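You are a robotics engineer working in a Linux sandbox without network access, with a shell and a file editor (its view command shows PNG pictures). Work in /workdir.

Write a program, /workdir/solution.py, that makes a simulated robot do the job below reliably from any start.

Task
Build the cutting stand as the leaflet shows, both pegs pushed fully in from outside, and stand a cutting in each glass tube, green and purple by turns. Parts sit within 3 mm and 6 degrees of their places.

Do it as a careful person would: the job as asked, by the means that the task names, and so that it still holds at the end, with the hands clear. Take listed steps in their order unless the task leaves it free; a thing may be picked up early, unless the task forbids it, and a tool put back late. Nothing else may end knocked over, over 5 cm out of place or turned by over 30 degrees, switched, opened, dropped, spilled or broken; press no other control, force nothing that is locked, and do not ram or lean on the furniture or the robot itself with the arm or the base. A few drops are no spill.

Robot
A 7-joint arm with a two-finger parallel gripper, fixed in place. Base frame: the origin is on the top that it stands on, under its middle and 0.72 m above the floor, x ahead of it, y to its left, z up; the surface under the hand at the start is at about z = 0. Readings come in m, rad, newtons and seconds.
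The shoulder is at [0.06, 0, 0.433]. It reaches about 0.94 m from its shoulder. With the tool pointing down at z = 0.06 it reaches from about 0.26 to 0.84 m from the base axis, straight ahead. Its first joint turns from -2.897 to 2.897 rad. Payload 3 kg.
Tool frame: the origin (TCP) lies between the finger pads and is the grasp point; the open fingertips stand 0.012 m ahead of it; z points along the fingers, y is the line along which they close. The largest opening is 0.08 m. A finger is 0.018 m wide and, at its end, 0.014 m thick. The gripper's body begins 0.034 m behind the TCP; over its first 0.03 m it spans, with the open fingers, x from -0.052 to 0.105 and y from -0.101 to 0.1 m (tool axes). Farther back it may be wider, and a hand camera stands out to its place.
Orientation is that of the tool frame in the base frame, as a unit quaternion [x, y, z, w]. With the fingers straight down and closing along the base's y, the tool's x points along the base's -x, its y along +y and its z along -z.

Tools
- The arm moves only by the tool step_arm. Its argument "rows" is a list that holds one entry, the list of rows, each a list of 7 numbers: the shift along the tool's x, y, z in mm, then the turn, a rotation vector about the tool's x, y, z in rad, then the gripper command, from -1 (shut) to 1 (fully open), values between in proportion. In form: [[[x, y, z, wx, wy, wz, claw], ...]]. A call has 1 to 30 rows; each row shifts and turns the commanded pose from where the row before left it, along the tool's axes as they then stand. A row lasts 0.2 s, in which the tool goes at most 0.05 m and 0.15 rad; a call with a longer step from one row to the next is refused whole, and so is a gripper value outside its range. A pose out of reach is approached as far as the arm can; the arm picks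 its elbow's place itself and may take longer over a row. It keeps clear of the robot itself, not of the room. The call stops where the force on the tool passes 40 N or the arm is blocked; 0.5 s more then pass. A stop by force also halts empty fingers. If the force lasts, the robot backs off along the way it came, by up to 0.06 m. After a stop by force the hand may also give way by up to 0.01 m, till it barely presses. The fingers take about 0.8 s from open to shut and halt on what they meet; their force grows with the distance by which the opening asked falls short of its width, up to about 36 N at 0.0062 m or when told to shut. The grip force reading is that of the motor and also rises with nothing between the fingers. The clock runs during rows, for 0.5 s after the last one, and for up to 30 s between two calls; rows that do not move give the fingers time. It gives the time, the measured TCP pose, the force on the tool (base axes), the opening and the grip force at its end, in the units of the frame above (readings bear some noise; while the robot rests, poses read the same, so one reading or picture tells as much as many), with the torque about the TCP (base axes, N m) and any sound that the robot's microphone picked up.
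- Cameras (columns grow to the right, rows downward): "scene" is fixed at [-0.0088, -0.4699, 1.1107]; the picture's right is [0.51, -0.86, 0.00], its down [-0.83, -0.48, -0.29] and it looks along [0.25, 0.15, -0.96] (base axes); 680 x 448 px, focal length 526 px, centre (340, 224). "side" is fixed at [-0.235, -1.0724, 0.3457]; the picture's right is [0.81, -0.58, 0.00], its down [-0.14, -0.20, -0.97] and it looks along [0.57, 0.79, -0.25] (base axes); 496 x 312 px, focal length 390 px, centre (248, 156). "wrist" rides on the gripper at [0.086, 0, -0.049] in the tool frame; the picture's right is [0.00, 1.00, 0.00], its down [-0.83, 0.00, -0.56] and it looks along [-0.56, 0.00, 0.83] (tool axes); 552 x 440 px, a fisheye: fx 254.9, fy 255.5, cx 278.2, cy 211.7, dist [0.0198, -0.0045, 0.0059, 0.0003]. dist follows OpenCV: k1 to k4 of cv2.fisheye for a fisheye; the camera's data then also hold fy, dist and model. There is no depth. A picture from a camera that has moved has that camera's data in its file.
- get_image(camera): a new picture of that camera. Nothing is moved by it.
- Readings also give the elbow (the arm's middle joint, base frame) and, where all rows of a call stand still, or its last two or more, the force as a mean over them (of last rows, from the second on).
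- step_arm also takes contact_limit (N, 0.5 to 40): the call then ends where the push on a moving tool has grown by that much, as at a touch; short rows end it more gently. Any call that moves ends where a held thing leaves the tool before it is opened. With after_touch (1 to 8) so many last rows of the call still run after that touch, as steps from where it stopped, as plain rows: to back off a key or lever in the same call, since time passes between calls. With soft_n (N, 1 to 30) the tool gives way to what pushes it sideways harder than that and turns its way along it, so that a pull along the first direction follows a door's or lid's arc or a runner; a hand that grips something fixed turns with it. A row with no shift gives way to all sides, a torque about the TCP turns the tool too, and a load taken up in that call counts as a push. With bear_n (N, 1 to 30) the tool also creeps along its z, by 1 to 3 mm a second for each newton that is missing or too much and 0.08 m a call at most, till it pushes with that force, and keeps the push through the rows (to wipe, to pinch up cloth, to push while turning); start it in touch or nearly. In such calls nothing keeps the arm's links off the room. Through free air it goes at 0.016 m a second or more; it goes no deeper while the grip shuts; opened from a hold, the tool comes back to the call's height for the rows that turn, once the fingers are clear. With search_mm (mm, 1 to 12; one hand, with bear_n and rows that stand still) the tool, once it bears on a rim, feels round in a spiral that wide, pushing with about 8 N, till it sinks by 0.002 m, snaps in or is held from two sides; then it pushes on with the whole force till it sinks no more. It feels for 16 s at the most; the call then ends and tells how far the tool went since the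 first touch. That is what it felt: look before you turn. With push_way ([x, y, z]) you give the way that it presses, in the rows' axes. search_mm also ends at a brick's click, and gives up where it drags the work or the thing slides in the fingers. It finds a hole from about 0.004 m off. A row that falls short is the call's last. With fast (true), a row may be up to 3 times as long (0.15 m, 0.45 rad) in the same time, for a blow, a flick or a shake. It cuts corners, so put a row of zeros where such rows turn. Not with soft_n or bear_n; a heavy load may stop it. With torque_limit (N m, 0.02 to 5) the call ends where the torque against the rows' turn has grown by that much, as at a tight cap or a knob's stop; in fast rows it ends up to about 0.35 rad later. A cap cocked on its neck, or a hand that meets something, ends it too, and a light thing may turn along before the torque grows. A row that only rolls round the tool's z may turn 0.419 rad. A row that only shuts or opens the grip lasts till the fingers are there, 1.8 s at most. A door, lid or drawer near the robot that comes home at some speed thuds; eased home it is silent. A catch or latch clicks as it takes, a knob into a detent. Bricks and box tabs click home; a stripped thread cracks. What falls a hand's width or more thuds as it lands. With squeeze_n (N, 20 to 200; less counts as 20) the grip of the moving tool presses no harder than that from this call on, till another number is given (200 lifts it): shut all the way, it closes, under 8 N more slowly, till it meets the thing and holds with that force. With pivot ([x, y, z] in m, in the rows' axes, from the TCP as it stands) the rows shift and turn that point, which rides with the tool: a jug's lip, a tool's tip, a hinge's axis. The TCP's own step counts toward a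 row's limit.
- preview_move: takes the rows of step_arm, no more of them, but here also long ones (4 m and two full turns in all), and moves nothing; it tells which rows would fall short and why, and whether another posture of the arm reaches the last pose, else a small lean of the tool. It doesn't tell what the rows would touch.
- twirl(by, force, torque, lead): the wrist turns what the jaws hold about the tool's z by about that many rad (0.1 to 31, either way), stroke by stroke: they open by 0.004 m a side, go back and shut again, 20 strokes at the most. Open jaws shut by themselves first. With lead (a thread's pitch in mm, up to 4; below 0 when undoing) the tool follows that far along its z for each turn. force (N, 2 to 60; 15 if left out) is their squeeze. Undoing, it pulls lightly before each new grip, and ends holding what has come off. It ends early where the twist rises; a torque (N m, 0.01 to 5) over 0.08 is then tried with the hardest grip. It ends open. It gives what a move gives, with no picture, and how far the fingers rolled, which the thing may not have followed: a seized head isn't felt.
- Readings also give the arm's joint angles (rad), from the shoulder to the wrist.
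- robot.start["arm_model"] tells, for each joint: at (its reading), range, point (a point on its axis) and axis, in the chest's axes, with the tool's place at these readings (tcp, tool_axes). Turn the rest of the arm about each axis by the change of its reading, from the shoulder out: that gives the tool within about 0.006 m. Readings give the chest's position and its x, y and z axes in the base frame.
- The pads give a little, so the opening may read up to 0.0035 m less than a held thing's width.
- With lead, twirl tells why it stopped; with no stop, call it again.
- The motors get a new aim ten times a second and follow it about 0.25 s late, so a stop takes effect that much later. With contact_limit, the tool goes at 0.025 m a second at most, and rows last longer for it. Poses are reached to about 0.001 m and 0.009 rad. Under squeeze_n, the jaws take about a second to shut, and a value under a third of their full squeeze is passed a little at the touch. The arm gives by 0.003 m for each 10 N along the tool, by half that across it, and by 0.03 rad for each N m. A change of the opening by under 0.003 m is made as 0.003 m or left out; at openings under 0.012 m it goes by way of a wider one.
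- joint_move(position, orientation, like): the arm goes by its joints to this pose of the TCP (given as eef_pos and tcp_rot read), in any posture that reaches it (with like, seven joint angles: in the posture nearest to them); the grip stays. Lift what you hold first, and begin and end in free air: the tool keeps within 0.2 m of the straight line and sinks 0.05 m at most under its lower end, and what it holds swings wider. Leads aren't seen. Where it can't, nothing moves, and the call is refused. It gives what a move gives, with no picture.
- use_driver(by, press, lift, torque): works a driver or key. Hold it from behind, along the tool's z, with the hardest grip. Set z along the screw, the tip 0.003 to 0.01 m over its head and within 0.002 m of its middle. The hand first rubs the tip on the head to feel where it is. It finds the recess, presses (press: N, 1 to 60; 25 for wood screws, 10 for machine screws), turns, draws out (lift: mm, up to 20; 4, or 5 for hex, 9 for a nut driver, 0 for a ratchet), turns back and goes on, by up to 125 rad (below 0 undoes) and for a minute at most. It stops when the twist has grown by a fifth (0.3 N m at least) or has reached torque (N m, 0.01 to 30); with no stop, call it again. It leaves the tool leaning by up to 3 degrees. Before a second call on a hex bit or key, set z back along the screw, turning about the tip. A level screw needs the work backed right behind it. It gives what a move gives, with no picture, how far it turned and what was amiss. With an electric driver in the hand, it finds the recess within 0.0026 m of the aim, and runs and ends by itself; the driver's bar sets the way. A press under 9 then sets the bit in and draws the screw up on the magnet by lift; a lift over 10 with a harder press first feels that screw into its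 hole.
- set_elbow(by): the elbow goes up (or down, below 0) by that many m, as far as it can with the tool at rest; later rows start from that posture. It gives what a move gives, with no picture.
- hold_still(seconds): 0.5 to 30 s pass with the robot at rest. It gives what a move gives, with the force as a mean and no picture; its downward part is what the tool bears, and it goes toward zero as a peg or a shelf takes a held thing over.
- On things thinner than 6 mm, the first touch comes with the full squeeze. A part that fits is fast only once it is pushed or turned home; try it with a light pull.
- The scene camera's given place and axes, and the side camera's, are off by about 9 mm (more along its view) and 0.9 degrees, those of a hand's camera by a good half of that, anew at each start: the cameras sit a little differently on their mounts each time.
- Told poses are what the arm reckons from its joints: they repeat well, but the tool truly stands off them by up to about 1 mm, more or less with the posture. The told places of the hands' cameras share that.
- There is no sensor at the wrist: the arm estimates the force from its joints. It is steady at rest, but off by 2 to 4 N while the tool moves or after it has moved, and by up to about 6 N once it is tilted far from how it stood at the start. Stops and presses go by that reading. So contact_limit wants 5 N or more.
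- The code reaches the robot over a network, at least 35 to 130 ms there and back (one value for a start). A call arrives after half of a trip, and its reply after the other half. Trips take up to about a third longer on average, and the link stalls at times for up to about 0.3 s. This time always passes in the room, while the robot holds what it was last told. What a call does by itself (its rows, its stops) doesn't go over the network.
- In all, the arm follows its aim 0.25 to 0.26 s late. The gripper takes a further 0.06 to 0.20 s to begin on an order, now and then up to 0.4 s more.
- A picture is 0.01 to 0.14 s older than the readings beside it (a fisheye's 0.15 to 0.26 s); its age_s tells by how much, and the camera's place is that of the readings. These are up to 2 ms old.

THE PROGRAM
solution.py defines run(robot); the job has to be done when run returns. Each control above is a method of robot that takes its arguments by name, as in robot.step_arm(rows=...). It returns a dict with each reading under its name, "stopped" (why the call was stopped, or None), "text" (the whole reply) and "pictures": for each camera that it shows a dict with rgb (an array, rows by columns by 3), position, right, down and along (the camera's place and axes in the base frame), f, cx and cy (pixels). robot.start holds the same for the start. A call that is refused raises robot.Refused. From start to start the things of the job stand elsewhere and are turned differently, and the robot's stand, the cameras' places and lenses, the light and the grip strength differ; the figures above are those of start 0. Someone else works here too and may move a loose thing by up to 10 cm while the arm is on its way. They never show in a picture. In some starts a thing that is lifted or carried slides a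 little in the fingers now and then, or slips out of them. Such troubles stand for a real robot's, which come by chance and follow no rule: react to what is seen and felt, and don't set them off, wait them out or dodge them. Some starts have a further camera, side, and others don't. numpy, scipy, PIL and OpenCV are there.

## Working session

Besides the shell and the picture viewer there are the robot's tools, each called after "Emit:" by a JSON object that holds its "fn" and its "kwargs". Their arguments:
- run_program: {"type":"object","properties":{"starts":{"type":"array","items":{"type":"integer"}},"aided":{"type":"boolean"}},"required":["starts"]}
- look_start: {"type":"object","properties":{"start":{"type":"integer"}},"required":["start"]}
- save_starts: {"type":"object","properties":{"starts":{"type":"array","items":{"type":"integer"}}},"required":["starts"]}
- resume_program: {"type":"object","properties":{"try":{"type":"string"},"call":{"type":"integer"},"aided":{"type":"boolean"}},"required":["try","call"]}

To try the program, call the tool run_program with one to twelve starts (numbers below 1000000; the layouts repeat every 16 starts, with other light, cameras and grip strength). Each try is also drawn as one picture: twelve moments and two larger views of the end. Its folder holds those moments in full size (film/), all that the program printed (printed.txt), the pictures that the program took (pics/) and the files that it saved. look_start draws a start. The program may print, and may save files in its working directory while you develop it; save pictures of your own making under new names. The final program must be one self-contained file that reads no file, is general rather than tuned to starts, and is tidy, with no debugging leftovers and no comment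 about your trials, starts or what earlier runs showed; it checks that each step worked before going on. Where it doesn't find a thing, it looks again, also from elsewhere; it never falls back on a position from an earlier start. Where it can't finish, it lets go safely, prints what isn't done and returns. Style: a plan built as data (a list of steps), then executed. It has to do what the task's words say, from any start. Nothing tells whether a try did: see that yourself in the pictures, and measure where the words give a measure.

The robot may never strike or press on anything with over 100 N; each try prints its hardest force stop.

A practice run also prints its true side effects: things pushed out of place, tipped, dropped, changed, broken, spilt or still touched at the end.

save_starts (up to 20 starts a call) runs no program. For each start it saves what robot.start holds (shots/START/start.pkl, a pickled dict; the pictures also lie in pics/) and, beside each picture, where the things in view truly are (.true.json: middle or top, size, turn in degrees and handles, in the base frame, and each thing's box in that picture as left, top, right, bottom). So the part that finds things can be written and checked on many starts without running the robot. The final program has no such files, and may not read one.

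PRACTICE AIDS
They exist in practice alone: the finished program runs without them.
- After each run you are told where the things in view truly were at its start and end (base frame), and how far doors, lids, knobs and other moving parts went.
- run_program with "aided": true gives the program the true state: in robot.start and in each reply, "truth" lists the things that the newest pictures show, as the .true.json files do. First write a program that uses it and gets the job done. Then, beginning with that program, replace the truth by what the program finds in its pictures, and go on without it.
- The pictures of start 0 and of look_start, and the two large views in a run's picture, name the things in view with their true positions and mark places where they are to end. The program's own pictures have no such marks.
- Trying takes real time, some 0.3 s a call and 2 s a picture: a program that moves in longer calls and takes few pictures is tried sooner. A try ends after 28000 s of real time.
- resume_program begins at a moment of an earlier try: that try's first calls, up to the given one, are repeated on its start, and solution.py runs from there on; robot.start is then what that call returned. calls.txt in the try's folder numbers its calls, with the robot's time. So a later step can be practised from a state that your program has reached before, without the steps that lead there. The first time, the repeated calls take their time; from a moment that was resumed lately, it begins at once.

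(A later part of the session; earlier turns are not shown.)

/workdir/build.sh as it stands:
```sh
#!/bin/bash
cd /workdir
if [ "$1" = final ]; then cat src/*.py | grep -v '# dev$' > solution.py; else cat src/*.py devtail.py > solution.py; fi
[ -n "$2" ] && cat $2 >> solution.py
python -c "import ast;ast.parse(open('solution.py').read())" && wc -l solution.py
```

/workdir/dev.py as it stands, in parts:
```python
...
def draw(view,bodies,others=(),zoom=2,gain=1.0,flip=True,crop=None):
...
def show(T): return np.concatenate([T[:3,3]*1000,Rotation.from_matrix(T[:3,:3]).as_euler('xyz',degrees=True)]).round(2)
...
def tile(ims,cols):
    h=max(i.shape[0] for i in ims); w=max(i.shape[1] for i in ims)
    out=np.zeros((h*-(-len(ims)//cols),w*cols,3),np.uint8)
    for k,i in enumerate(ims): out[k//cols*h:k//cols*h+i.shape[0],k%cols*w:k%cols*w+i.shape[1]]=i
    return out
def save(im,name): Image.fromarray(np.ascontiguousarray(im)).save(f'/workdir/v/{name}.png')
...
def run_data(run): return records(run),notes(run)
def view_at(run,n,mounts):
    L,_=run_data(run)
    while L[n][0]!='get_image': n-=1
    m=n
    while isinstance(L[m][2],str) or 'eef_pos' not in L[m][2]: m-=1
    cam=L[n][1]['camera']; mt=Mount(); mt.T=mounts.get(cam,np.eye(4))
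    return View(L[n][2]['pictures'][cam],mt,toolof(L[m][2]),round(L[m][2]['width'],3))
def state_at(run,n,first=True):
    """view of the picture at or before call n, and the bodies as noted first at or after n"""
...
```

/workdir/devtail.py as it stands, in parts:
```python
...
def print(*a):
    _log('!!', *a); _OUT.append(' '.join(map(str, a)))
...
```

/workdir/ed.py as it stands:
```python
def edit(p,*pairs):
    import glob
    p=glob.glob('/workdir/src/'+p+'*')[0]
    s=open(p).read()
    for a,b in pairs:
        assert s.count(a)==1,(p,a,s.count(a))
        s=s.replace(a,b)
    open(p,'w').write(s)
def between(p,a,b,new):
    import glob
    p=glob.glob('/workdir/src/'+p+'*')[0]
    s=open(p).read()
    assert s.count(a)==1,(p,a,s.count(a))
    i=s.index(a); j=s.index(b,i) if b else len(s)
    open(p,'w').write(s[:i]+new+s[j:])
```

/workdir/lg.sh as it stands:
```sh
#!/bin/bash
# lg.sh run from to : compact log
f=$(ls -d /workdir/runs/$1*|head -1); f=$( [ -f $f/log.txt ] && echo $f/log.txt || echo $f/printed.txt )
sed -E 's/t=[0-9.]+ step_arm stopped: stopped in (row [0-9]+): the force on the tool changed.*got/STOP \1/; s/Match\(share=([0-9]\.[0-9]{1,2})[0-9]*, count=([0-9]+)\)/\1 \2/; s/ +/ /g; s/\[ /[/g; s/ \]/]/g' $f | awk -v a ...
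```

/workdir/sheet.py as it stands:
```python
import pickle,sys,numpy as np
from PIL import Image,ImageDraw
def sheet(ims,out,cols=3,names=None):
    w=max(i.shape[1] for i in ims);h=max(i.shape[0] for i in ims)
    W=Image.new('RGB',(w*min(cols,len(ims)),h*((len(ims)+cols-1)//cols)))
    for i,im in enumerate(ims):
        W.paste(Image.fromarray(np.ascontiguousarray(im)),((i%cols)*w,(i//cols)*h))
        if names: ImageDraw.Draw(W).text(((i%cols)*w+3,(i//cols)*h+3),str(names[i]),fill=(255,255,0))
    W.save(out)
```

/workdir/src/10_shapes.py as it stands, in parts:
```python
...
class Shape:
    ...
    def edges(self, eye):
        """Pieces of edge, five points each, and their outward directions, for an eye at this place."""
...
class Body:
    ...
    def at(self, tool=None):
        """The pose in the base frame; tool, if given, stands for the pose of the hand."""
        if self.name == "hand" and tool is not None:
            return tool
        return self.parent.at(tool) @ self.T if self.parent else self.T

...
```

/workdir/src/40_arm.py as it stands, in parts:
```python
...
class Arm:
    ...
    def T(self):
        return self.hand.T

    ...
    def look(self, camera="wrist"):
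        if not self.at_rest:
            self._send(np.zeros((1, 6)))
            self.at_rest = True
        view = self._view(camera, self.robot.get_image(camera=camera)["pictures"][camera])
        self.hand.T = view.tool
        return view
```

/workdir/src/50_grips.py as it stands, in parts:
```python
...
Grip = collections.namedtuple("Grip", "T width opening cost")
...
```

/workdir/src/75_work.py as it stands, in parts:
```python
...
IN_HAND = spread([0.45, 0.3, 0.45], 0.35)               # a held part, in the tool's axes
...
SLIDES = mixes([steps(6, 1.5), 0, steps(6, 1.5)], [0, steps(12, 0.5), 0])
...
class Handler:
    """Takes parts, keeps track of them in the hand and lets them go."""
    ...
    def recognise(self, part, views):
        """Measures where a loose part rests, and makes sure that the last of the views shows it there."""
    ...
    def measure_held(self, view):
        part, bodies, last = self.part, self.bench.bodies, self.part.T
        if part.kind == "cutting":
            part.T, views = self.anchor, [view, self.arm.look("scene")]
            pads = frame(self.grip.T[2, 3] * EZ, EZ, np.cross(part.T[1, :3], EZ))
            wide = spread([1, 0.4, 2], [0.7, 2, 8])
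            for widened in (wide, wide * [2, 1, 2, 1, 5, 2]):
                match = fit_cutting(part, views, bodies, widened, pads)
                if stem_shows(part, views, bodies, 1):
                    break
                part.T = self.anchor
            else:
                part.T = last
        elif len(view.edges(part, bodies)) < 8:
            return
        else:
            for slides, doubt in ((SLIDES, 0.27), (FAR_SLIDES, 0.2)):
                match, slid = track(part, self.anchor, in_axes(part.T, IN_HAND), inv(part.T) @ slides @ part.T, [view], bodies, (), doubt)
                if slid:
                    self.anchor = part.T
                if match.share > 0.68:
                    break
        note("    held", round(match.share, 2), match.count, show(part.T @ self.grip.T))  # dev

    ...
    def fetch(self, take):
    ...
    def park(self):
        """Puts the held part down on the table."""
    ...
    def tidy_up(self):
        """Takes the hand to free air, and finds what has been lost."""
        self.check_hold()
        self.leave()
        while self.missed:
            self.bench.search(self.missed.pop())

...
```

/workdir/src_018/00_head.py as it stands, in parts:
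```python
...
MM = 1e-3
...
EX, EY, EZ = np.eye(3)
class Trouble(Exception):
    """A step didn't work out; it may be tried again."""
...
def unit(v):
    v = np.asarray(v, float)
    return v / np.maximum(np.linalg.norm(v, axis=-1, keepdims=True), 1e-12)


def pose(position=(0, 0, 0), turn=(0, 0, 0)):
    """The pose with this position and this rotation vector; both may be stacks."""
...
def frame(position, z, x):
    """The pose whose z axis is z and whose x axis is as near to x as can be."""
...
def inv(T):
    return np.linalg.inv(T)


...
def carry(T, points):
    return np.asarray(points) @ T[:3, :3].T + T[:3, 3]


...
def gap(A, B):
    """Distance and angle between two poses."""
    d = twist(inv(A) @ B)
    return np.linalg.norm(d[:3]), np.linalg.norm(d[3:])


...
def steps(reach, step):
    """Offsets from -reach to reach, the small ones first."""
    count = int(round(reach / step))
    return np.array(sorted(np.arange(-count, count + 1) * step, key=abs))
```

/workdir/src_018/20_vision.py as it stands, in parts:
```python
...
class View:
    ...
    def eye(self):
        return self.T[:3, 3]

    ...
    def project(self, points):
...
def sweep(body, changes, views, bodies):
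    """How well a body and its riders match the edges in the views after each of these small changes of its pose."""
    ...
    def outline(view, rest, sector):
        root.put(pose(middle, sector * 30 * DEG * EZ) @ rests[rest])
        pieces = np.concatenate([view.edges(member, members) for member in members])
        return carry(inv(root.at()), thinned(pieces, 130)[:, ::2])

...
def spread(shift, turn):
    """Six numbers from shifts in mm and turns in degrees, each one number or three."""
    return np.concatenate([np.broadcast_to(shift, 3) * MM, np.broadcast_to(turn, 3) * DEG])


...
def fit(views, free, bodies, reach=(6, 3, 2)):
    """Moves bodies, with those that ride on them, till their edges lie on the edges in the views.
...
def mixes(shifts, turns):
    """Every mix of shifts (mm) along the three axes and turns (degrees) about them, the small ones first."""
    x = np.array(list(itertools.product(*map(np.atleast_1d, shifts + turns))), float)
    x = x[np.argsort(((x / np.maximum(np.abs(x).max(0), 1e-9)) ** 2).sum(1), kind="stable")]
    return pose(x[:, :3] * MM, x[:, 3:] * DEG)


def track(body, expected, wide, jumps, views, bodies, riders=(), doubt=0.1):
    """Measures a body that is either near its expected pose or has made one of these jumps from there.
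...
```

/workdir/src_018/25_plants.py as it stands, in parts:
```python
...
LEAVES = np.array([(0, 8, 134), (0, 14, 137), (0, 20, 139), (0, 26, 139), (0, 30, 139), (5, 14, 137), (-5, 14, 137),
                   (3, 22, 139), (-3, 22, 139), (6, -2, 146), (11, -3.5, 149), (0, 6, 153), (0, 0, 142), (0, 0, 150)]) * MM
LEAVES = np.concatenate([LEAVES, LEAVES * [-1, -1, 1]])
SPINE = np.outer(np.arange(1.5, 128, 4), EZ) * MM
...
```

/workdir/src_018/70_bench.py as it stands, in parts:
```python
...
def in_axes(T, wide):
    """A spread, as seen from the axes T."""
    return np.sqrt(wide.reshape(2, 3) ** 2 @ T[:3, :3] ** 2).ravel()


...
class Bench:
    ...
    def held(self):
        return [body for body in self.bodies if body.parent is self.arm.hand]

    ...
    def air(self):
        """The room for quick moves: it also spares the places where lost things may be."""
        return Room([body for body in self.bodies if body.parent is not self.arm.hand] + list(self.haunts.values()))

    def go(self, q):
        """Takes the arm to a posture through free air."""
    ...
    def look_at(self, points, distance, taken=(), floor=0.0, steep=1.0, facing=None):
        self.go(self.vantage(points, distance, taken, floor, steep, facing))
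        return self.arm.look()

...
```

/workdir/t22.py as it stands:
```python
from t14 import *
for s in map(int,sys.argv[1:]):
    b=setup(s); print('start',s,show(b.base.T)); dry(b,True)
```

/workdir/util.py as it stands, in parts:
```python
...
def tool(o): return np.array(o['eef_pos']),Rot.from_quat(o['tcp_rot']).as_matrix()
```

```bash
cd /workdir && cat > t39.py <<'EOF'
from dev import *
run,n=sys.argv[1],int(sys.argv[2])
L,N=run_data(run); st=[x for x in N if x[0]>=n][0][2]
v,B=state_at(run,n); p=[b for b in B if b.par=='hand'][0]; anchor=st['anchor']
print(show(v.tool), 'gravity in tool',v.tool[2,:3]*-1, show(anchor))
J=mixes([np.arange(0,20.1,.5),0,np.arange(0,24.1,.5)],[0,steps(5,.5),0]); p.T=anchor
sc=sweep(p,inv(p.T)@J@p.T,[v],B); ims=[]; seen=[]
for k in np.argsort(-sc)[:400]:
    s=show(J[k])[[0,2,4]]
    if any(np.abs(s-x).max()<2 for x in seen): continue
    seen.append(s); p.T=J[k]@anchor
    m=fit([v],[(p,p.T,spread(1,1))],B,(3,2,2))[p]
    print(s,round(sc[k],3),m,show(p.T@inv(anchor)))
    if len(ims)<2: ims.append(draw(v,[p],B,zoom=3,gain=1.3,crop=(200,130,360,350)))
    if len(seen)>5: break
ims.append(draw(v,[],B,zoom=3,gain=1.3,crop=(200,130,360,350)))
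save(tile(ims,3),'ov')
EOF
python t39.py 018_start8 104
```

```text
[ 194.   -223.1   129.5  -179.97   29.94  -13.39] gravity in tool [0.499 0.    0.867] [ 43.05  -0.    74.65 149.96  -0.   -90.  ]
[ 8.5 17.5  1. ] 0.33 Match(share=0.7617093536443326, count=54) [ 8.59  0.21 17.    0.03  0.94  0.1 ]
[11.  13.  -1.5] 0.325 Match(share=0.7776941287106481, count=58) [11.09  0.41 13.14  0.21 -1.92  0.09]
[ 9.5 16.  -1. ] 0.324 Match(share=0.8184012956235, count=54) [10.06  0.39 15.    0.12 -1.08  0.02]
[12.5 11.  -3.5] 0.322 Match(share=0.8064155529799133, count=58) [11.97  0.34 11.74  0.12 -3.02  0.11]
[ 7.5 19.   3. ] 0.322 Match(share=0.7934456227147686, count=56) [ 7.15 -0.01 19.3  -0.04  2.96  0.23]
[11.5 17.  -3.5] 0.317 Match(share=0.7325550843319245, count=58) [12.11  0.35 16.53  0.19 -3.64 -0.03]
```

View /workdir/v/ov.png

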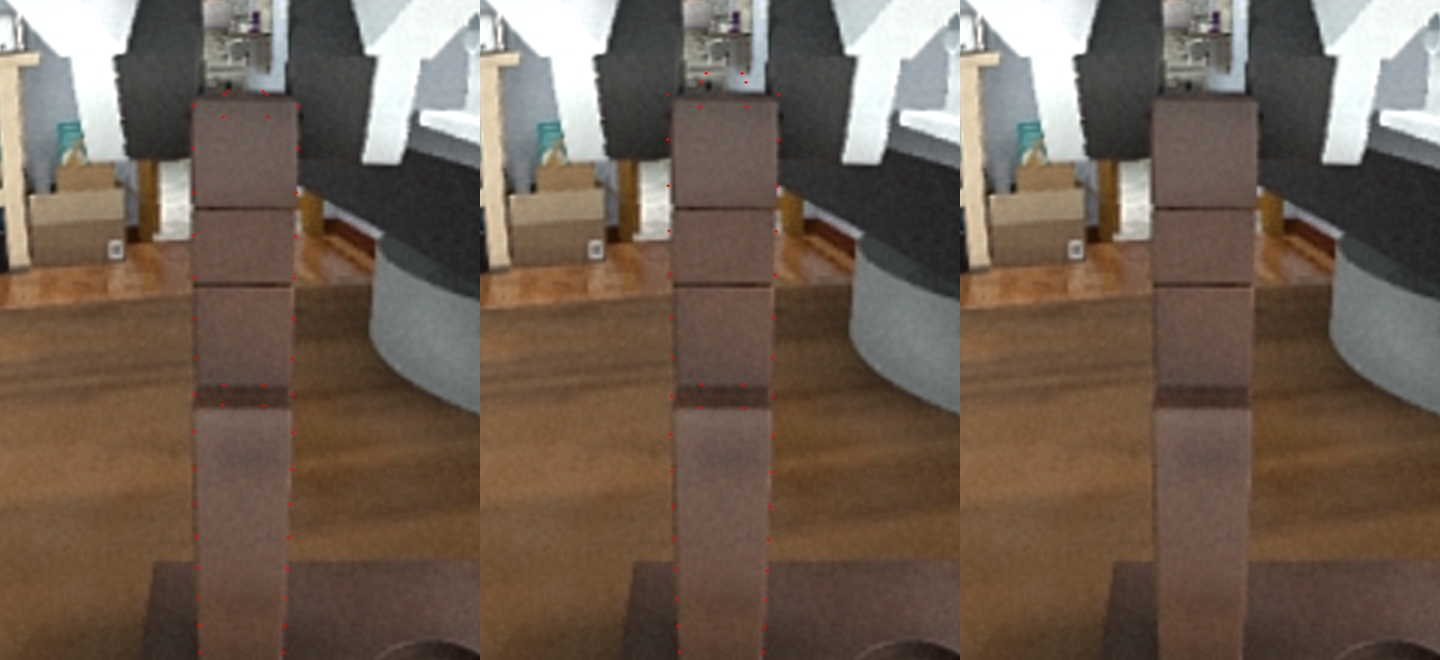

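```bash
cd /workdir && cat > /tmp/e2.py <<'EOF'
from ed import edit,between
edit('75',
('''SLIDES = mixes([steps(6, 1.5), 0, steps(6, 1.5)], [0, steps(12, 0.5), 0])
FAR_SLIDES = mixes([steps(24, 2), 0, steps(24, 2)], [0, steps(30, 1.5), 0])
''','''SLIDES = mixes([steps(6, 1), 0, steps(6, 1)], [0, steps(12, 0.5), 0])
SAGS = mixes([0, 0, np.arange(-26, 6, 0.5)], [0, steps(20, 0.5), 0])        # likewise, with z up
'''),
('''            for slides, doubt in ((SLIDES, 0.27), (FAR_SLIDES, 0.2)):
''','''            up = self.arm.T[2, :3] * [1, 0, 1]
            upright = frame((0, 0, 0), up, np.cross(EY, up))
            for slides, doubt in ((upright @ SAGS @ inv(upright), 0.17), (SLIDES, 0.27))[part.kind == "peg":]:
'''))
edit('20',("(jump, spread(1, 0.6), doubt)","(jump, spread(0.6, 0.35), doubt)"))
EOF
PYTHONPATH=. python /tmp/e2.py && ./build.sh && cat > t38.py <<'EOF'
from dev import *
for run in sys.argv[1:]:
    L,N=run_data(run); cnt=collections.Counter(); t0=time.time()
    for k,(n,tag,st) in enumerate(N):
        if tag.strip()!='held': continue
        v,B=state_at(run,n)
        p=[b for b in B if b.par=='hand']
        if not p or p[0].kind in('cutting','peg'): continue
        p=p[0]; cnt[p.kind]+=1
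        if cnt[p.kind]%3: continue
        anchor=st['anchor']; T0=p.T
        m,_=track(p,anchor,in_axes(p.T,IN_HAND),np.eye(4)[None],[v],B,(),0.27)
        p.T=T0; up=v.tool[2,:3]*[1,0,1]; U=frame((0,0,0),up,np.cross(EY,up))
        m2,slid=track(p,anchor,in_axes(p.T,IN_HAND),inv(p.T)@U@SAGS@inv(U)@p.T,[v],B,(),0.17)
        if slid: print(run,n,p.name,round(m.share,2),m.count,'->',round(m2.share,2),m2.count,show(inv(U)@p.T@inv(anchor)@U)[[0,2,4]])
    print(run,dict(cnt),round(time.time()-t0))
EOF
timeout 550 python t38.py 018_start8 018_start4 018_start9 018_start12 2>&1 | awk '!/start8 [1-5][0-9][0-9] end/ || NR%4==1' | head -60
```

```text
2567 solution.py
018_start8 104 end 0.57 58 -> 0.82 54 [  0.12 -18.53   0.47]
018_start8 149 end 0.56 58 -> 0.78 54 [ -0.63 -18.12  -0.16]
018_start8 200 end 0.57 58 -> 0.82 54 [ -0.24 -18.19   0.39]
018_start8 261 end 0.48 58 -> 0.76 56 [  0.44 -18.69  -1.34]
018_start8 309 end 0.53 58 -> 0.8 54 [ -0.37 -18.25  -0.57]
018_start8 365 end 0.52 58 -> 0.81 54 [ -0.04 -18.42   0.49]
018_start8 417 end 0.57 58 -> 0.82 54 [ -0.43 -18.22  -0.13]
018_start8 473 end 0.5 58 -> 0.81 54 [  0.22 -18.61   0.54]
018_start8 516 end 0.46 58 -> 0.78 58 [  0.02 -18.57  -0.95]
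018_start8 622 lower rail 0.6 78 -> 0.84 80 [-0.24 -0.13 -1.23]
018_start8 633 lower rail 0.6 74 -> 0.82 73 [-0.31 -0.15 -1.4 ]
018_start8 875 tube 0.7 38 -> 0.92 38 [-0.39  1.25 -0.66]
018_start8 991 tube 0.53 44 -> 0.75 49 [-1.07  1.08  0.38]
018_start8 1005 tube 0.51 24 -> 0.7 28 [0.17 1.51 5.55]
018_start8 {'end': 113, 'rail': 18, 'tube': 67} 14
018_start4 376 tube 0.59 21 -> 0.78 24 [-0.29  0.56  0.42]
018_start4 484 tube 0.57 41 -> 0.8 42 [-0.35  2.1  -2.04]
018_start4 492 tube 0.68 39 -> 0.87 42 [-0.55  2.1  -2.1 ]
018_start4 499 tube 0.69 40 -> 0.87 42 [-0.36  2.17 -2.12]
018_start4 {'end': 9, 'rail': 24, 'tube': 145} 12
018_start9 {'end': 9, 'rail': 21, 'tube': 30} 5
018_start12 52 end 0.55 61 -> 0.74 60 [ 0.31 -8.12  1.97]
018_start12 192 top rail 0.62 111 -> 0.85 104 [ 0.01 -0.08 -1.97]
018_start12 288 tube 0.36 16 -> 0.62 16 [  0.22 -19.41  -1.94]
018_start12 419 tube 0.54 51 -> 0.8 51 [-0.15  0.54  1.37]
018_start12 427 tube 0.54 47 -> 0.76 47 [-0.19  0.6   1.51]
018_start12 {'end': 11, 'rail': 35, 'tube': 71} 9
```

```bash
cd /workdir && cat > /tmp/e3.py <<'EOF'
from ed import edit,between
edit('75',
('''SAGS = mixes([0, 0, np.arange(-26, 6, 0.5)], [0, steps(20, 0.5), 0])        # likewise, with z up
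''',''))
between('75','''        elif len(view.edges(part, bodies)) < 8:''','''        note("    held"''','''        else:
            pieces = len(view.edges(part, bodies))
            if pieces < 8:
                return
            sags = pose(np.outer(np.arange(0, 26, 0.5) * MM, unit(self.arm.T[2, :3] * [-1, 0, -1])))
            for slides in (sags, SLIDES)[part.kind == "peg":]:
                match, slid = track(part, self.anchor, in_axes(part.T, IN_HAND), inv(part.T) @ slides @ part.T,
                                    [view], bodies, doubt=0.12 + 4 / pieces)
                if slid:
                    self.anchor = part.T
                if match.share > 0.7:
                    break
''')
EOF
PYTHONPATH=. python /tmp/e3.py && ./build.sh && cat > t38.py <<'EOF'
from dev import *
for run in sys.argv[1:]:
    L,N=run_data(run); cnt=collections.Counter(); t0=time.time()
    for k,(n,tag,st) in enumerate(N):
        if tag.strip()!='held': continue
        v,B=state_at(run,n)
        p=[b for b in B if b.par=='hand']
        if not p or p[0].kind in('cutting',): continue
        p=p[0]; cnt[p.kind]+=1
        if cnt[p.kind]%3: continue
        class W: part=p; anchor=st['anchor']; grip=Grip(*st['grip']); arm=p.parent
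        class bench: bodies=B
        W.bench=bench; T0=p.T; got=[]
        note=lambda *a:got.append(a)
        m,_=track(p,W.anchor,in_axes(p.T,IN_HAND),np.eye(4)[None],[v],B,(),0.27); p.T=T0
        Handler.measure_held(W,v)
        up=v.tool[2,:3]*[1,0,1]; U=frame((0,0,0),up,np.cross(EY,up))
        if W.anchor is not st['anchor']: print(run,n,p.name,round(m.share,2),m.count,'->',got[0][1:3],show(inv(U)@p.T@inv(st['anchor'])@U)[[0,2,4]])
    print(run,dict(cnt),round(time.time()-t0))
EOF
timeout 550 python t38.py 018_start8 018_start4 018_start9 018_start12 2>&1 | awk '!/start8 [1-5][0-9][0-9] end/ || NR%6==1' | head -60
```

```text
2567 solution.py
Traceback (most recent call last):
  File "/workdir/t38.py", line 18, in <module>
    if W.anchor is not st['anchor']: print(run,n,p.name,round(m.share,2),m.count,'->',got[0][1:3],show(inv(U)@p.T@inv(st['anchor'])@U)[[0,2,4]])
                                                                                      ~~~^^^
IndexError: list index out of range
```

```bash
cd /workdir && sed -i 's/        note=lambda \*a:got.append(a)/        sys.modules["dev"].note=lambda *a:got.append(a)/' t38.py && timeout 550 python t38.py 018_start8 018_start4 018_start9 018_start12 2>&1 | awk '!/start8 [1-5][0-9][0-9] end/ || NR%6==1' | head -60
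```

```text
018_start8 104 end 0.57 58 -> (0.84, 54) [ -0.26 -18.39  -0.09]
018_start8 173 end 0.47 58 -> (0.8, 54) [ -0.38 -18.27  -0.07]
018_start8 261 end 0.48 58 -> (0.83, 54) [  0.14 -18.48   0.01]
018_start8 340 end 0.58 58 -> (0.84, 54) [ -0.22 -18.38  -0.01]
018_start8 417 end 0.57 58 -> (0.82, 54) [ -0.43 -18.22  -0.13]
018_start8 502 end 0.49 58 -> (0.84, 54) [  0.15 -18.6    0.02]
018_start8 622 lower rail 0.6 78 -> (0.85, 79) [-0.24 -0.15 -1.35]
018_start8 633 lower rail 0.6 74 -> (0.82, 73) [-0.31 -0.17 -1.37]
018_start8 875 tube 0.7 38 -> (0.92, 38) [ 0.43  1.01 -0.19]
018_start8 991 tube 0.53 44 -> (0.78, 39) [4.52 0.95 4.01]
018_start8 {'end': 113, 'rail': 18, 'peg': 18, 'tube': 67} 16
018_start4 423 tube 0.46 22 -> (0.8, 24) [-1.6   2.02  1.61]
018_start4 {'end': 9, 'rail': 24, 'peg': 12, 'tube': 145} 16
018_start9 {'end': 9, 'rail': 21, 'peg': 8, 'tube': 30} 5
018_start12 52 end 0.55 61 -> (0.76, 59) [ 0.54 -7.67  0.02]
018_start12 192 top rail 0.62 111 -> (0.91, 104) [-0.16  0.09 -2.13]
018_start12 419 tube 0.54 51 -> (0.8, 51) [-0.15  0.54  1.37]
018_start12 427 tube 0.54 47 -> (0.79, 49) [-0.81  1.25  1.34]
018_start12 {'end': 11, 'rail': 35, 'peg': 7, 'tube': 71} 11
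```

```bash
cd /workdir && for r in 018_start9 018_start12; do ./lg.sh $r | grep -n "cutting" | grep -v "=== step" | cut -c1-150 | head -40; done
```

```text
367:[379] take green cutting True 2.2 [-3.48 -3.79 112.04 -180. 60. -132.6]
368:[385] recognise green cutting Match(share=np.float64(1.0), count=33) [-0.01 2.06 -0.96 0.78 -0.46 5.36]
369:[385] take green cutting True 2.3 [-4.19 -2.99 112.04 -180. 60. -144.49]
370:[390] recognise green cutting Match(share=np.float64(0.78125), count=32) [-0.36 0.22 0.42 0.32 0.76 -7.62]
383:[413] sight green cutting Match(share=np.float64(0.10869565217391304), count=46) [-1.25 0.29 55.55 -2.51 3.81 23.54]
385:[417] sight green cutting Match(share=np.float64(0.056179775280898875), count=89) [4.07 0.28 55.06 -3.31 1.81 22.36]
387:[420] sight green cutting Match(share=np.float64(0.03676470588235294), count=136) [2.27 -0.06 55.65 -2.24 2.38 25.59]
388:!! green cutting in tube 1: the green cutting doesn't show on the stand
390:[433] search green cutting True [77.72 565.37 2.69 -60.72 -80.73 -169.84]
391:[433] take purple cutting True 2.6 [-4.43 -2.62 112.04 -180. 60. -149.38]
392:[439] recognise purple cutting Match(share=np.float64(1.0), count=32) [-0.71 5.23 -1.57 0.79 -0.14 3.2]
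393:[439] take purple cutting True 2.7 [-4.6 -2.29 112.04 -180. 60. -153.53]
394:[443] recognise purple cutting Match(share=np.float64(0.78125), count=32) [-1.3 -4.63 3.1 -0.29 0.72 -1.32]
395:!! purple cutting in tube 2: the purple cutting has moved
397:[443] take green cutting True 3.5 [10.61 -0.78 115.22 180. 60. -4.18]
398:[450] recognise green cutting Match(share=np.float64(0.9782608695652174), count=46) [0.24 -0.1 -0.69 -0.13 0.44 9.19]
399:[450] take green cutting True 3.2 [10.35 -2.48 115.22 -180. 60. -13.48]
400:[453] recognise green cutting Match(share=np.float64(1.0), count=46) [-0.1 0.02 0.08 -0. 0.1 -0.41]
413:[475] sight green cutting Match(share=np.float64(1.0), count=28) [-33.49 23.31 5.68 13.67 10.66 0.3]
415:[478] sight green cutting Match(share=np.float64(0.6935483870967742), count=62) [7.11 4.31 -0.47 5.76 -6.45 0.92]
417:[478] take purple cutting True 4.9 [-5.2 -0.03 102.72 180. -45. 0.31]
418:[484] recognise purple cutting Match(share=np.float64(1.0), count=33) [0.73 2.26 2.15 2.01 -0.08 -4.35]
419:[484] take purple cutting True 4.8 [-4.48 2.52 112.04 -180. 60. 150.62]
420:[489] recognise purple cutting Match(share=np.float64(0.9696969696969697), count=33) [0.24 -2.17 -4.23 -1.74 -0.02 1.92]
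439:[520] sight purple cutting Match(share=np.float64(0.9655172413793104), count=29) [-8.19 -12.17 -4.09 -2.4 3.43 -25.4]
441:[523] sight purple cutting Match(share=np.float64(0.9104477611940298), count=67) [-8.22 -18.19 15.26 -3.95 2.97 -24.94]
443:[523] take green cutting True 4.0 [-8.95 3.34 112.35 -180. 75. 159.5]
444:[530] recognise green cutting Match(share=np.float64(0.9777777777777777), count=45) [-0.83 -0.26 0.18 -0.69 -0.08 -0.56]
445:[530] take green cutting True 3.7 [-8.98 3.24 112.35 -180. 75. 160.15]
446:[533] recognise green cutting Match(share=np.float64(1.0), count=46) [0.3 0.09 0.03 0.17 -0.37 0.45]
459:[556] sight green cutting Match(share=np.float64(0.9782608695652174), count=46) [-3.7 3.52 22.14 4.9 -2.2 10.66]
461:[559] sight green cutting Match(share=np.float64(0.922077922077922), count=77) [-5.57 7.16 0.37 5.14 -1.85 7.56]
463:[559] take green cutting False 6.2 [9.7 -6.08 115.86 13.94 79.07 161.12]
464:[567] recognise green cutting Match(share=np.float64(1.0), count=46) [-0.32 -0.18 -0.39 0.57 0.64 -12.12]
465:[567] take green cutting False 5.6 [9.37 -3.4 115.57 16.99 81.48 176.43]
466:[572] recognise green cutting Match(share=np.float64(0.9777777777777777), count=45) [0.16 -0.09 0.08 -0.02 -0.48 -1.69]
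469:[596] search green cutting True [612.19 384.29 -6.17 -49.22 -70.44 90.54]
470:[596] take green cutting True 2.0 [4.86 -1.69 112.04 180. 60. -19.21]
471:[602] recognise green cutting Match(share=np.float64(0.9782608695652174), count=46) [9.56 1.93 -1.86 5.78 -3.58 -39.45]
472:[602] take green cutting True 2.5 [4.8 1.85 112.04 180. 60. 21.11]
606:[516] take green cutting True 4.9 [-6.82 1.78 101.68 -180. 75. 165.42]
607:[523] recognise green cutting Match(share=np.float64(1.0), count=46) [-1.9 -1.02 3.17 -0.6 2.21 -0.08]
608:[523] take green cutting True 5.5 [-10.64 0.18 93.22 -180. 60. 179.05]
609:[530] recognise green cutting Match(share=np.float64(1.0), count=46) [-0.69 0.07 -0.19 0.46 0.58 5.42]
610:[530] take green cutting True 5.6 [-9.24 2.41 102.35 -180. 75. 165.41]
611:[536] recognise green cutting Match(share=np.float64(0.8913043478260869), count=46) [3.26 0.26 -3.26 -0.49 -3.24 11.12]
612:[536] take green cutting True 4.6 [-6.36 3.04 101.68 -180. 75. 154.42]
613:[541] recognise green cutting Match(share=np.float64(0.9130434782608695), count=46) [4.06 0.01 -6.38 -0.45 -3.09 3.41]
614:!! green cutting in tube 1: the green cutting has moved
616:[541] take purple cutting True 5.3 [10.19 -3.07 115.22 -180. 60. -16.77]
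617:[548] recognise purple cutting Match(share=np.float64(0.9130434782608695), count=46) [-0.88 0.68 -0.56 0.91 0.45 -2.07]
618:[548] take purple cutting True 4.8 [10.3 -2.68 115.22 180. 60. -14.58]
619:[552] recognise purple cutting Match(share=np.float64(0.9782608695652174), count=46) [0.03 -0.68 0.47 -0.46 0.06 -1.2]
636:[578] sight purple cutting Match(share=np.float64(1.0), count=46) [-10.65 5.62 -0.16 -2.75 4.4 -18.54]
638:[582] sight purple cutting Match(share=np.float64(0.8227848101265823), count=79) [-10.87 5.63 -1.71 -2.61 4.36 -18.26]
640:[582] take green cutting True 5.7 [-3.54 1.96 110.87 -180. -75. -28.93]
641:[588] recognise green cutting Match(share=np.float64(0.8913043478260869), count=46) [2.1 0.22 -1.19 -0.47 -1.31 21.04]
642:[588] take green cutting True 5.4 [-2.62 3.09 110.87 180. -75. -49.76]
643:[592] recognise green cutting Match(share=np.float64(0.8260869565217391), count=46) [-2.54 -3.46 0.99 -1.88 1.85 4.91]
657:!! green cutting in tube 3: the cutting doesn't go down its tube
660:[631] search green cutting True [456.63 244.89 3.07 66.92 77.78 91.13]
661:[631] take purple cutting True 8.8 [7.07 -6.42 83.65 -0. -75. -42.25]
662:[637] recognise purple cutting Match(share=np.float64(0.9782608695652174), count=46) [0.4 -0.04 0.59 -0.5 -1.17 -7.62]
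663:[637] take purple cutting True 9.5 [7.86 -5.42 83.65 0. -75. -34.59]
664:[640] recognise purple cutting Match(share=np.float64(0.9782608695652174), count=46) [0.35 -0.31 -0.01 -0.37 -0.49 0.97]
677:[662] sight purple cutting Match(share=np.float64(0.896551724137931), count=29) [-33.32 4.74 9.17 13.99 1.07 60.29]
679:[666] sight purple cutting Match(share=np.float64(0.6428571428571429), count=70) [2.04 6.75 -0.04 1.87 -8.01 61.47]
681:[666] take green cutting True 2.8 [-7.99 1.58 113.77 -180. 60. 168.84]
682:[673] recognise green cutting Match(share=np.float64(1.0), count=46) [-0.05 0.12 0.33 0.08 0.33 -0.52]
683:[673] take green cutting True 2.8 [-10.46 1.97 115.22 -180. 60. 169.36]
684:[676] recognise green cutting Match(share=np.float64(1.0), count=46) [-0.16 0.04 0.43 0.22 -0.06 1.37]
697:[699] sight green cutting Match(share=np.float64(1.0), count=45) [11.29 -4.83 14.79 1.07 -2.7 -16.72]
699:[703] sight green cutting Match(share=np.float64(0.746268656716418), count=67) [15.69 -4.91 0.65 5.72 0.46 -95.75]
701:[703] take green cutting True 3.6 [-10.47 1.91 115.22 -180. 60. 169.66]
702:[710] recognise green cutting Match(share=np.float64(1.0), count=45) [2.31 2.15 0.13 1.22 -0.16 -0.54]
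703:[710] take green cutting True 4.0 [-10.48 1.83 115.22 180. 60. 170.09]
704:[713] recognise green cutting Match(share=np.float64(1.0), count=46) [0.13 0.19 0.37 -0.09 -0.92 1.04]
717:[735] sight green cutting Match(share=np.float64(0.972972972972973), count=37) [18.8 -13.89 11.31 -9.9 -6. -1.53]
719:[739] sight green cutting Match(share=np.float64(0.8688524590163934), count=61) [19.88 -13.84 1.61 -8.69 -5.9 -0.79]
721:[751] search green cutting True [106.38 594.47 3.22 -64.64 -70.54 -43.65]
```

```bash
cd /workdir && cat > t40.py <<'EOF'
from dev import *
run=sys.argv[1]; ims=[]
L,N=run_data(run)
for n in map(int,sys.argv[2:]):
    pics=[k for k in range(n,0,-1) if L[k][0]=='get_image' and L[k][1]['camera']=='wrist'][:3][::-1]
    _,B=state_at(run,n); _,B0=state_at(run,[x[0] for x in N if x[0]<n][-1],False)
    st=[x for x in N if x[0]>=n][0][2]
    c,c0=max([(b,b0) for b,b0 in zip(B,B0) if b.kind=='cutting'],key=lambda e:gap(e[0].at(),e[1].at())[0])
    for k in pics:
        v=view_at(run,k,st['mounts']); mid=v.project(carry(c.at(),[0,0,.085])).astype(int)
        print(k,'eye in cutting',(carry(inv(c.at()),v.eye)*1e3).round())
        im=cv2.resize(np.clip(v.rgb*1.2,0,255).astype(np.uint8),None,fx=2,fy=2,interpolation=cv2.INTER_CUBIC)
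        for b,col in((c,(255,0,0)),(c0,(0,255,255))):
            for u in (v.project(carry(b.at(),np.concatenate([SPINE[::3],LEAVES[::2]])))+.5)*2-.5: cv2.circle(im,tuple(int(x*16) for x in u),14,col,-1,cv2.LINE_AA,4)
        im=cv2.copyMakeBorder(im,240,240,240,240,cv2.BORDER_CONSTANT)
        ims.append(im[mid[1]*2+40:mid[1]*2+440,mid[0]*2+40:mid[0]*2+440][::-1,::-1])
save(tile(ims,3),'ov')
EOF
python t40.py 018_start9 443; cp v/ov.png v/a.png; python t40.py 018_start12 541; python -c "
from PIL import Image
a,b=Image.open('v/a.png'),Image.open('v/ov.png'); c=Image.new('RGB',(1200,800)); c.paste(a,(0,0)); c.paste(b,(0,400)); c.save('v/ov.png')"
```

```text
436 eye in cutting [-12.  51. 285.]
439 eye in cutting [  -5. -141.  235.]
443 eye in cutting [-134.  -64.   89.]
533 eye in cutting [-193.    6.  122.]
536 eye in cutting [-102.  166.   68.]
541 eye in cutting [-119.   61.   62.]
```

View /workdir/v/ov.png

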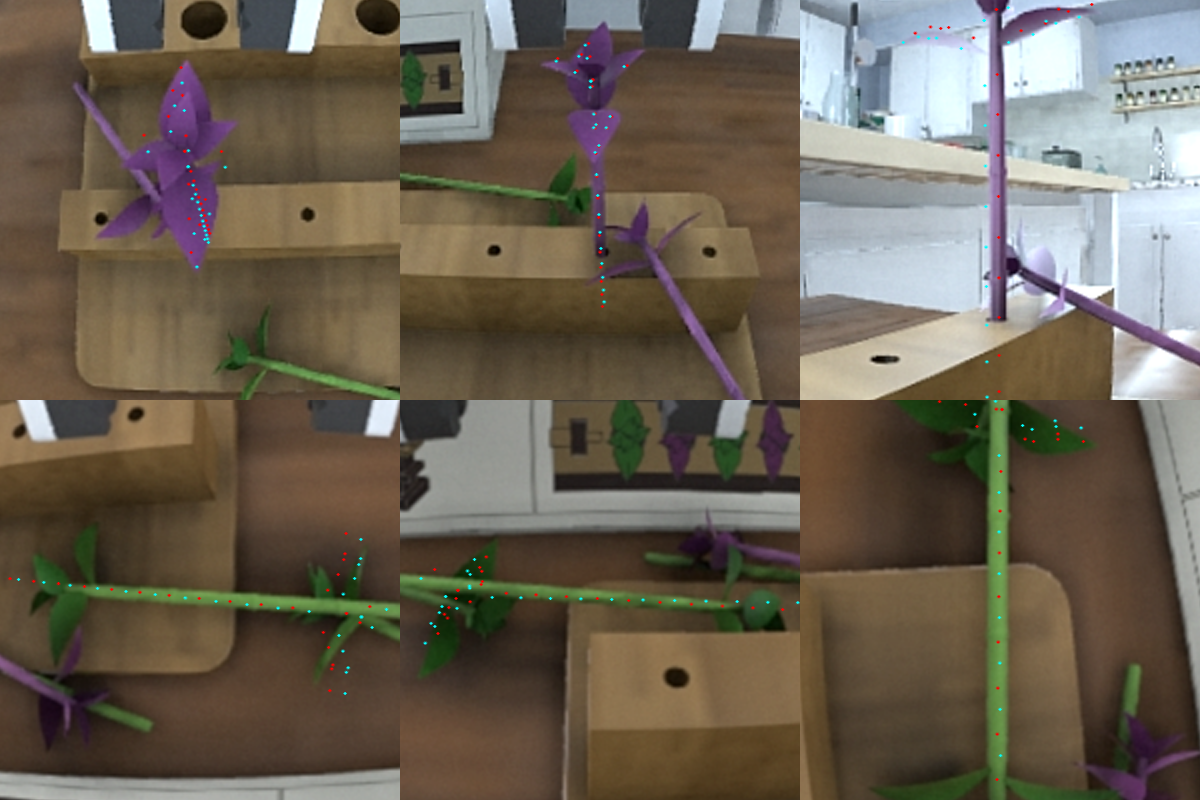

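```bash
cd /workdir && cat > /tmp/e4.py <<'EOF'
from ed import edit,between
edit('70',
("def vantage(self, points, distance, taken=(), floor=0.0, steep=1.0, facing=None):","def vantage(self, points, distance, taken=(), floor=0.0, steep=1.0, facing=None, stem=None):"),
('''        floor is the tool's least height; facing is the normal of a plane that shouldn't be seen edge-on.
''','''        floor is the tool's least height; facing is the normal of a plane that shouldn't be seen edge-on; stem is the
        direction of a line that is best seen square-on.
'''),
('''        room, loads = self.air(), self.loads()
        able =''','''        if stem is not None:
            cost += 4 * (side @ stem) ** 2
            for view in taken:
                cost += 4 * (unit(np.cross(side, stem)) @ unit(np.cross(view.eye - centre, stem))) ** 4
        room, loads = self.air(), self.loads()
        able ='''),
('''    def look_at(self, points, distance, taken=(), floor=0.0, steep=1.0, facing=None):
        self.go(self.vantage(points, distance, taken, floor, steep, facing))
''','''    def look_at(self, points, *wishes, **more):
        self.go(self.vantage(points, *wishes, **more))
'''),
('''            if arm.stopped:
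                arm.glide''','''            if arm.stopped and self.held() and arm.width < arm.opening + 0.0007:
                raise Trouble("the part in the hand was lost on the way")
            if arm.stopped:
                arm.glide'''))
edit('75',
("views.append(self.bench.look_at(self.bench.outline(part), 0.2, views, steep=0.5))","views.append(self.bench.look_at(self.bench.outline(part), 0.2, views, steep=0.4, stem=part.at()[:3, 2]))"),
('''    def fetch(self, take):
''','''    def fetch(self, take):
        """Takes a part, unless a last look shows it too far from where the take was planned."""
'''),
('''        self.recognise(part, self.close_ups.pop(part, []) + [arm.look()])
''','''        views = self.close_ups.pop(part, []) + [arm.look()]
        self.recognise(part, views)
'''),
('''            raise Trouble(f"the {part.name} has moved")
''','''            self.close_ups = {part: views} if part.kind == "cutting" else {}
            self.bench.tried.pop()
            return
'''),
('''            if not direct:
                self.park()''','''            if self.part and not direct:
                self.park()'''),
('''        for _ in range(6):
            self.tidy_up()''','''        for _ in range(10):
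            self.tidy_up()'''))
edit('80',("bench.go(bench.vantage(bench.outline(part), 0.2, views, steep=0.3))",
"bench.go(bench.vantage(bench.outline(part), 0.2, views, steep=0.3, stem=EZ if part.kind == \"cutting\" else None))"))
EOF
PYTHONPATH=. python /tmp/e4.py && ./build.sh && (timeout 560 python t22.py 9 12 4 > /tmp/a.txt 2>&1 & timeout 560 python t22.py 0 8 5 > /tmp/b.txt 2>&1; wait; cut -c1-170 /tmp/a.txt /tmp/b.txt)
```

```text
2578 solution.py
start 9 [339.17 367.41  22.66  -0.07   0.01 106.1 ]
   green cutting in tube 5 PARK(6.3)  3.1 grip [  3.  -3. 111.] 5 tilt 10 75 cam -1.0 lift 2 put 2.8 [ 18.41 -53.85] 3.3 s
start 12 [327.18 377.45  22.35  -0.13   0.09  76.12]
   purple cutting in tube 4  9.8 grip [ 7. -6. 84.] 5 tilt 8 105 cam 1.0 lift 2 put 5.2 [ 64.42 -66.07] 0.2 s
   green cutting in tube 5 PARK(4.3)  3.7 grip [ -5.   2. 112.] 5 tilt 25 60 cam -0.9 lift 2 put 2.8 [44.19 34.03] 2.5 s
start 4 [333.39 338.79  22.44   0.01   0.1   99.72]
start 0 [ 212.43 -215.13   22.67   -0.06    0.06  -61.  ]
   room round the base [ 20.36  36.74 -24.  ] [ 20.   0.   8. 180.   0. -90.] 1.5 0.1
   room round the tray [42.    0.12 24.  ] [  0.   -90.2   27.05 180.   -15.   180.  ] 0.6 0.4
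start 8 [ 221.07 -107.96   21.8     0.06    0.04 -103.11]
   room round the base [ -9.53  40.91 -12.  ] [ 20.   0.   8. 180.   0.  90.] 1.7 0.0
   room round the tray [37.64 18.64 24.  ] [-15.  -90.2  25.  180.    0.    0. ] 1.1 0.3
   peg fully in its end PARK(4.8)  2.4 grip [-17.   0.   9.] 14 tilt 15 15 cam 0.3 lift 2 put 1.0 [84.3  0. ] 1.1 s
   green cutting in tube 5 PARK(1.6)  2.8 grip [  5.  -2. 112.] 5 tilt 25 60 cam -0.9 lift 2 put 1.7 [  19.19 -172.06] 2.5 s
start 5 [ 408.87 -315.62   22.08    0.01    0.1    -1.2 ]
```

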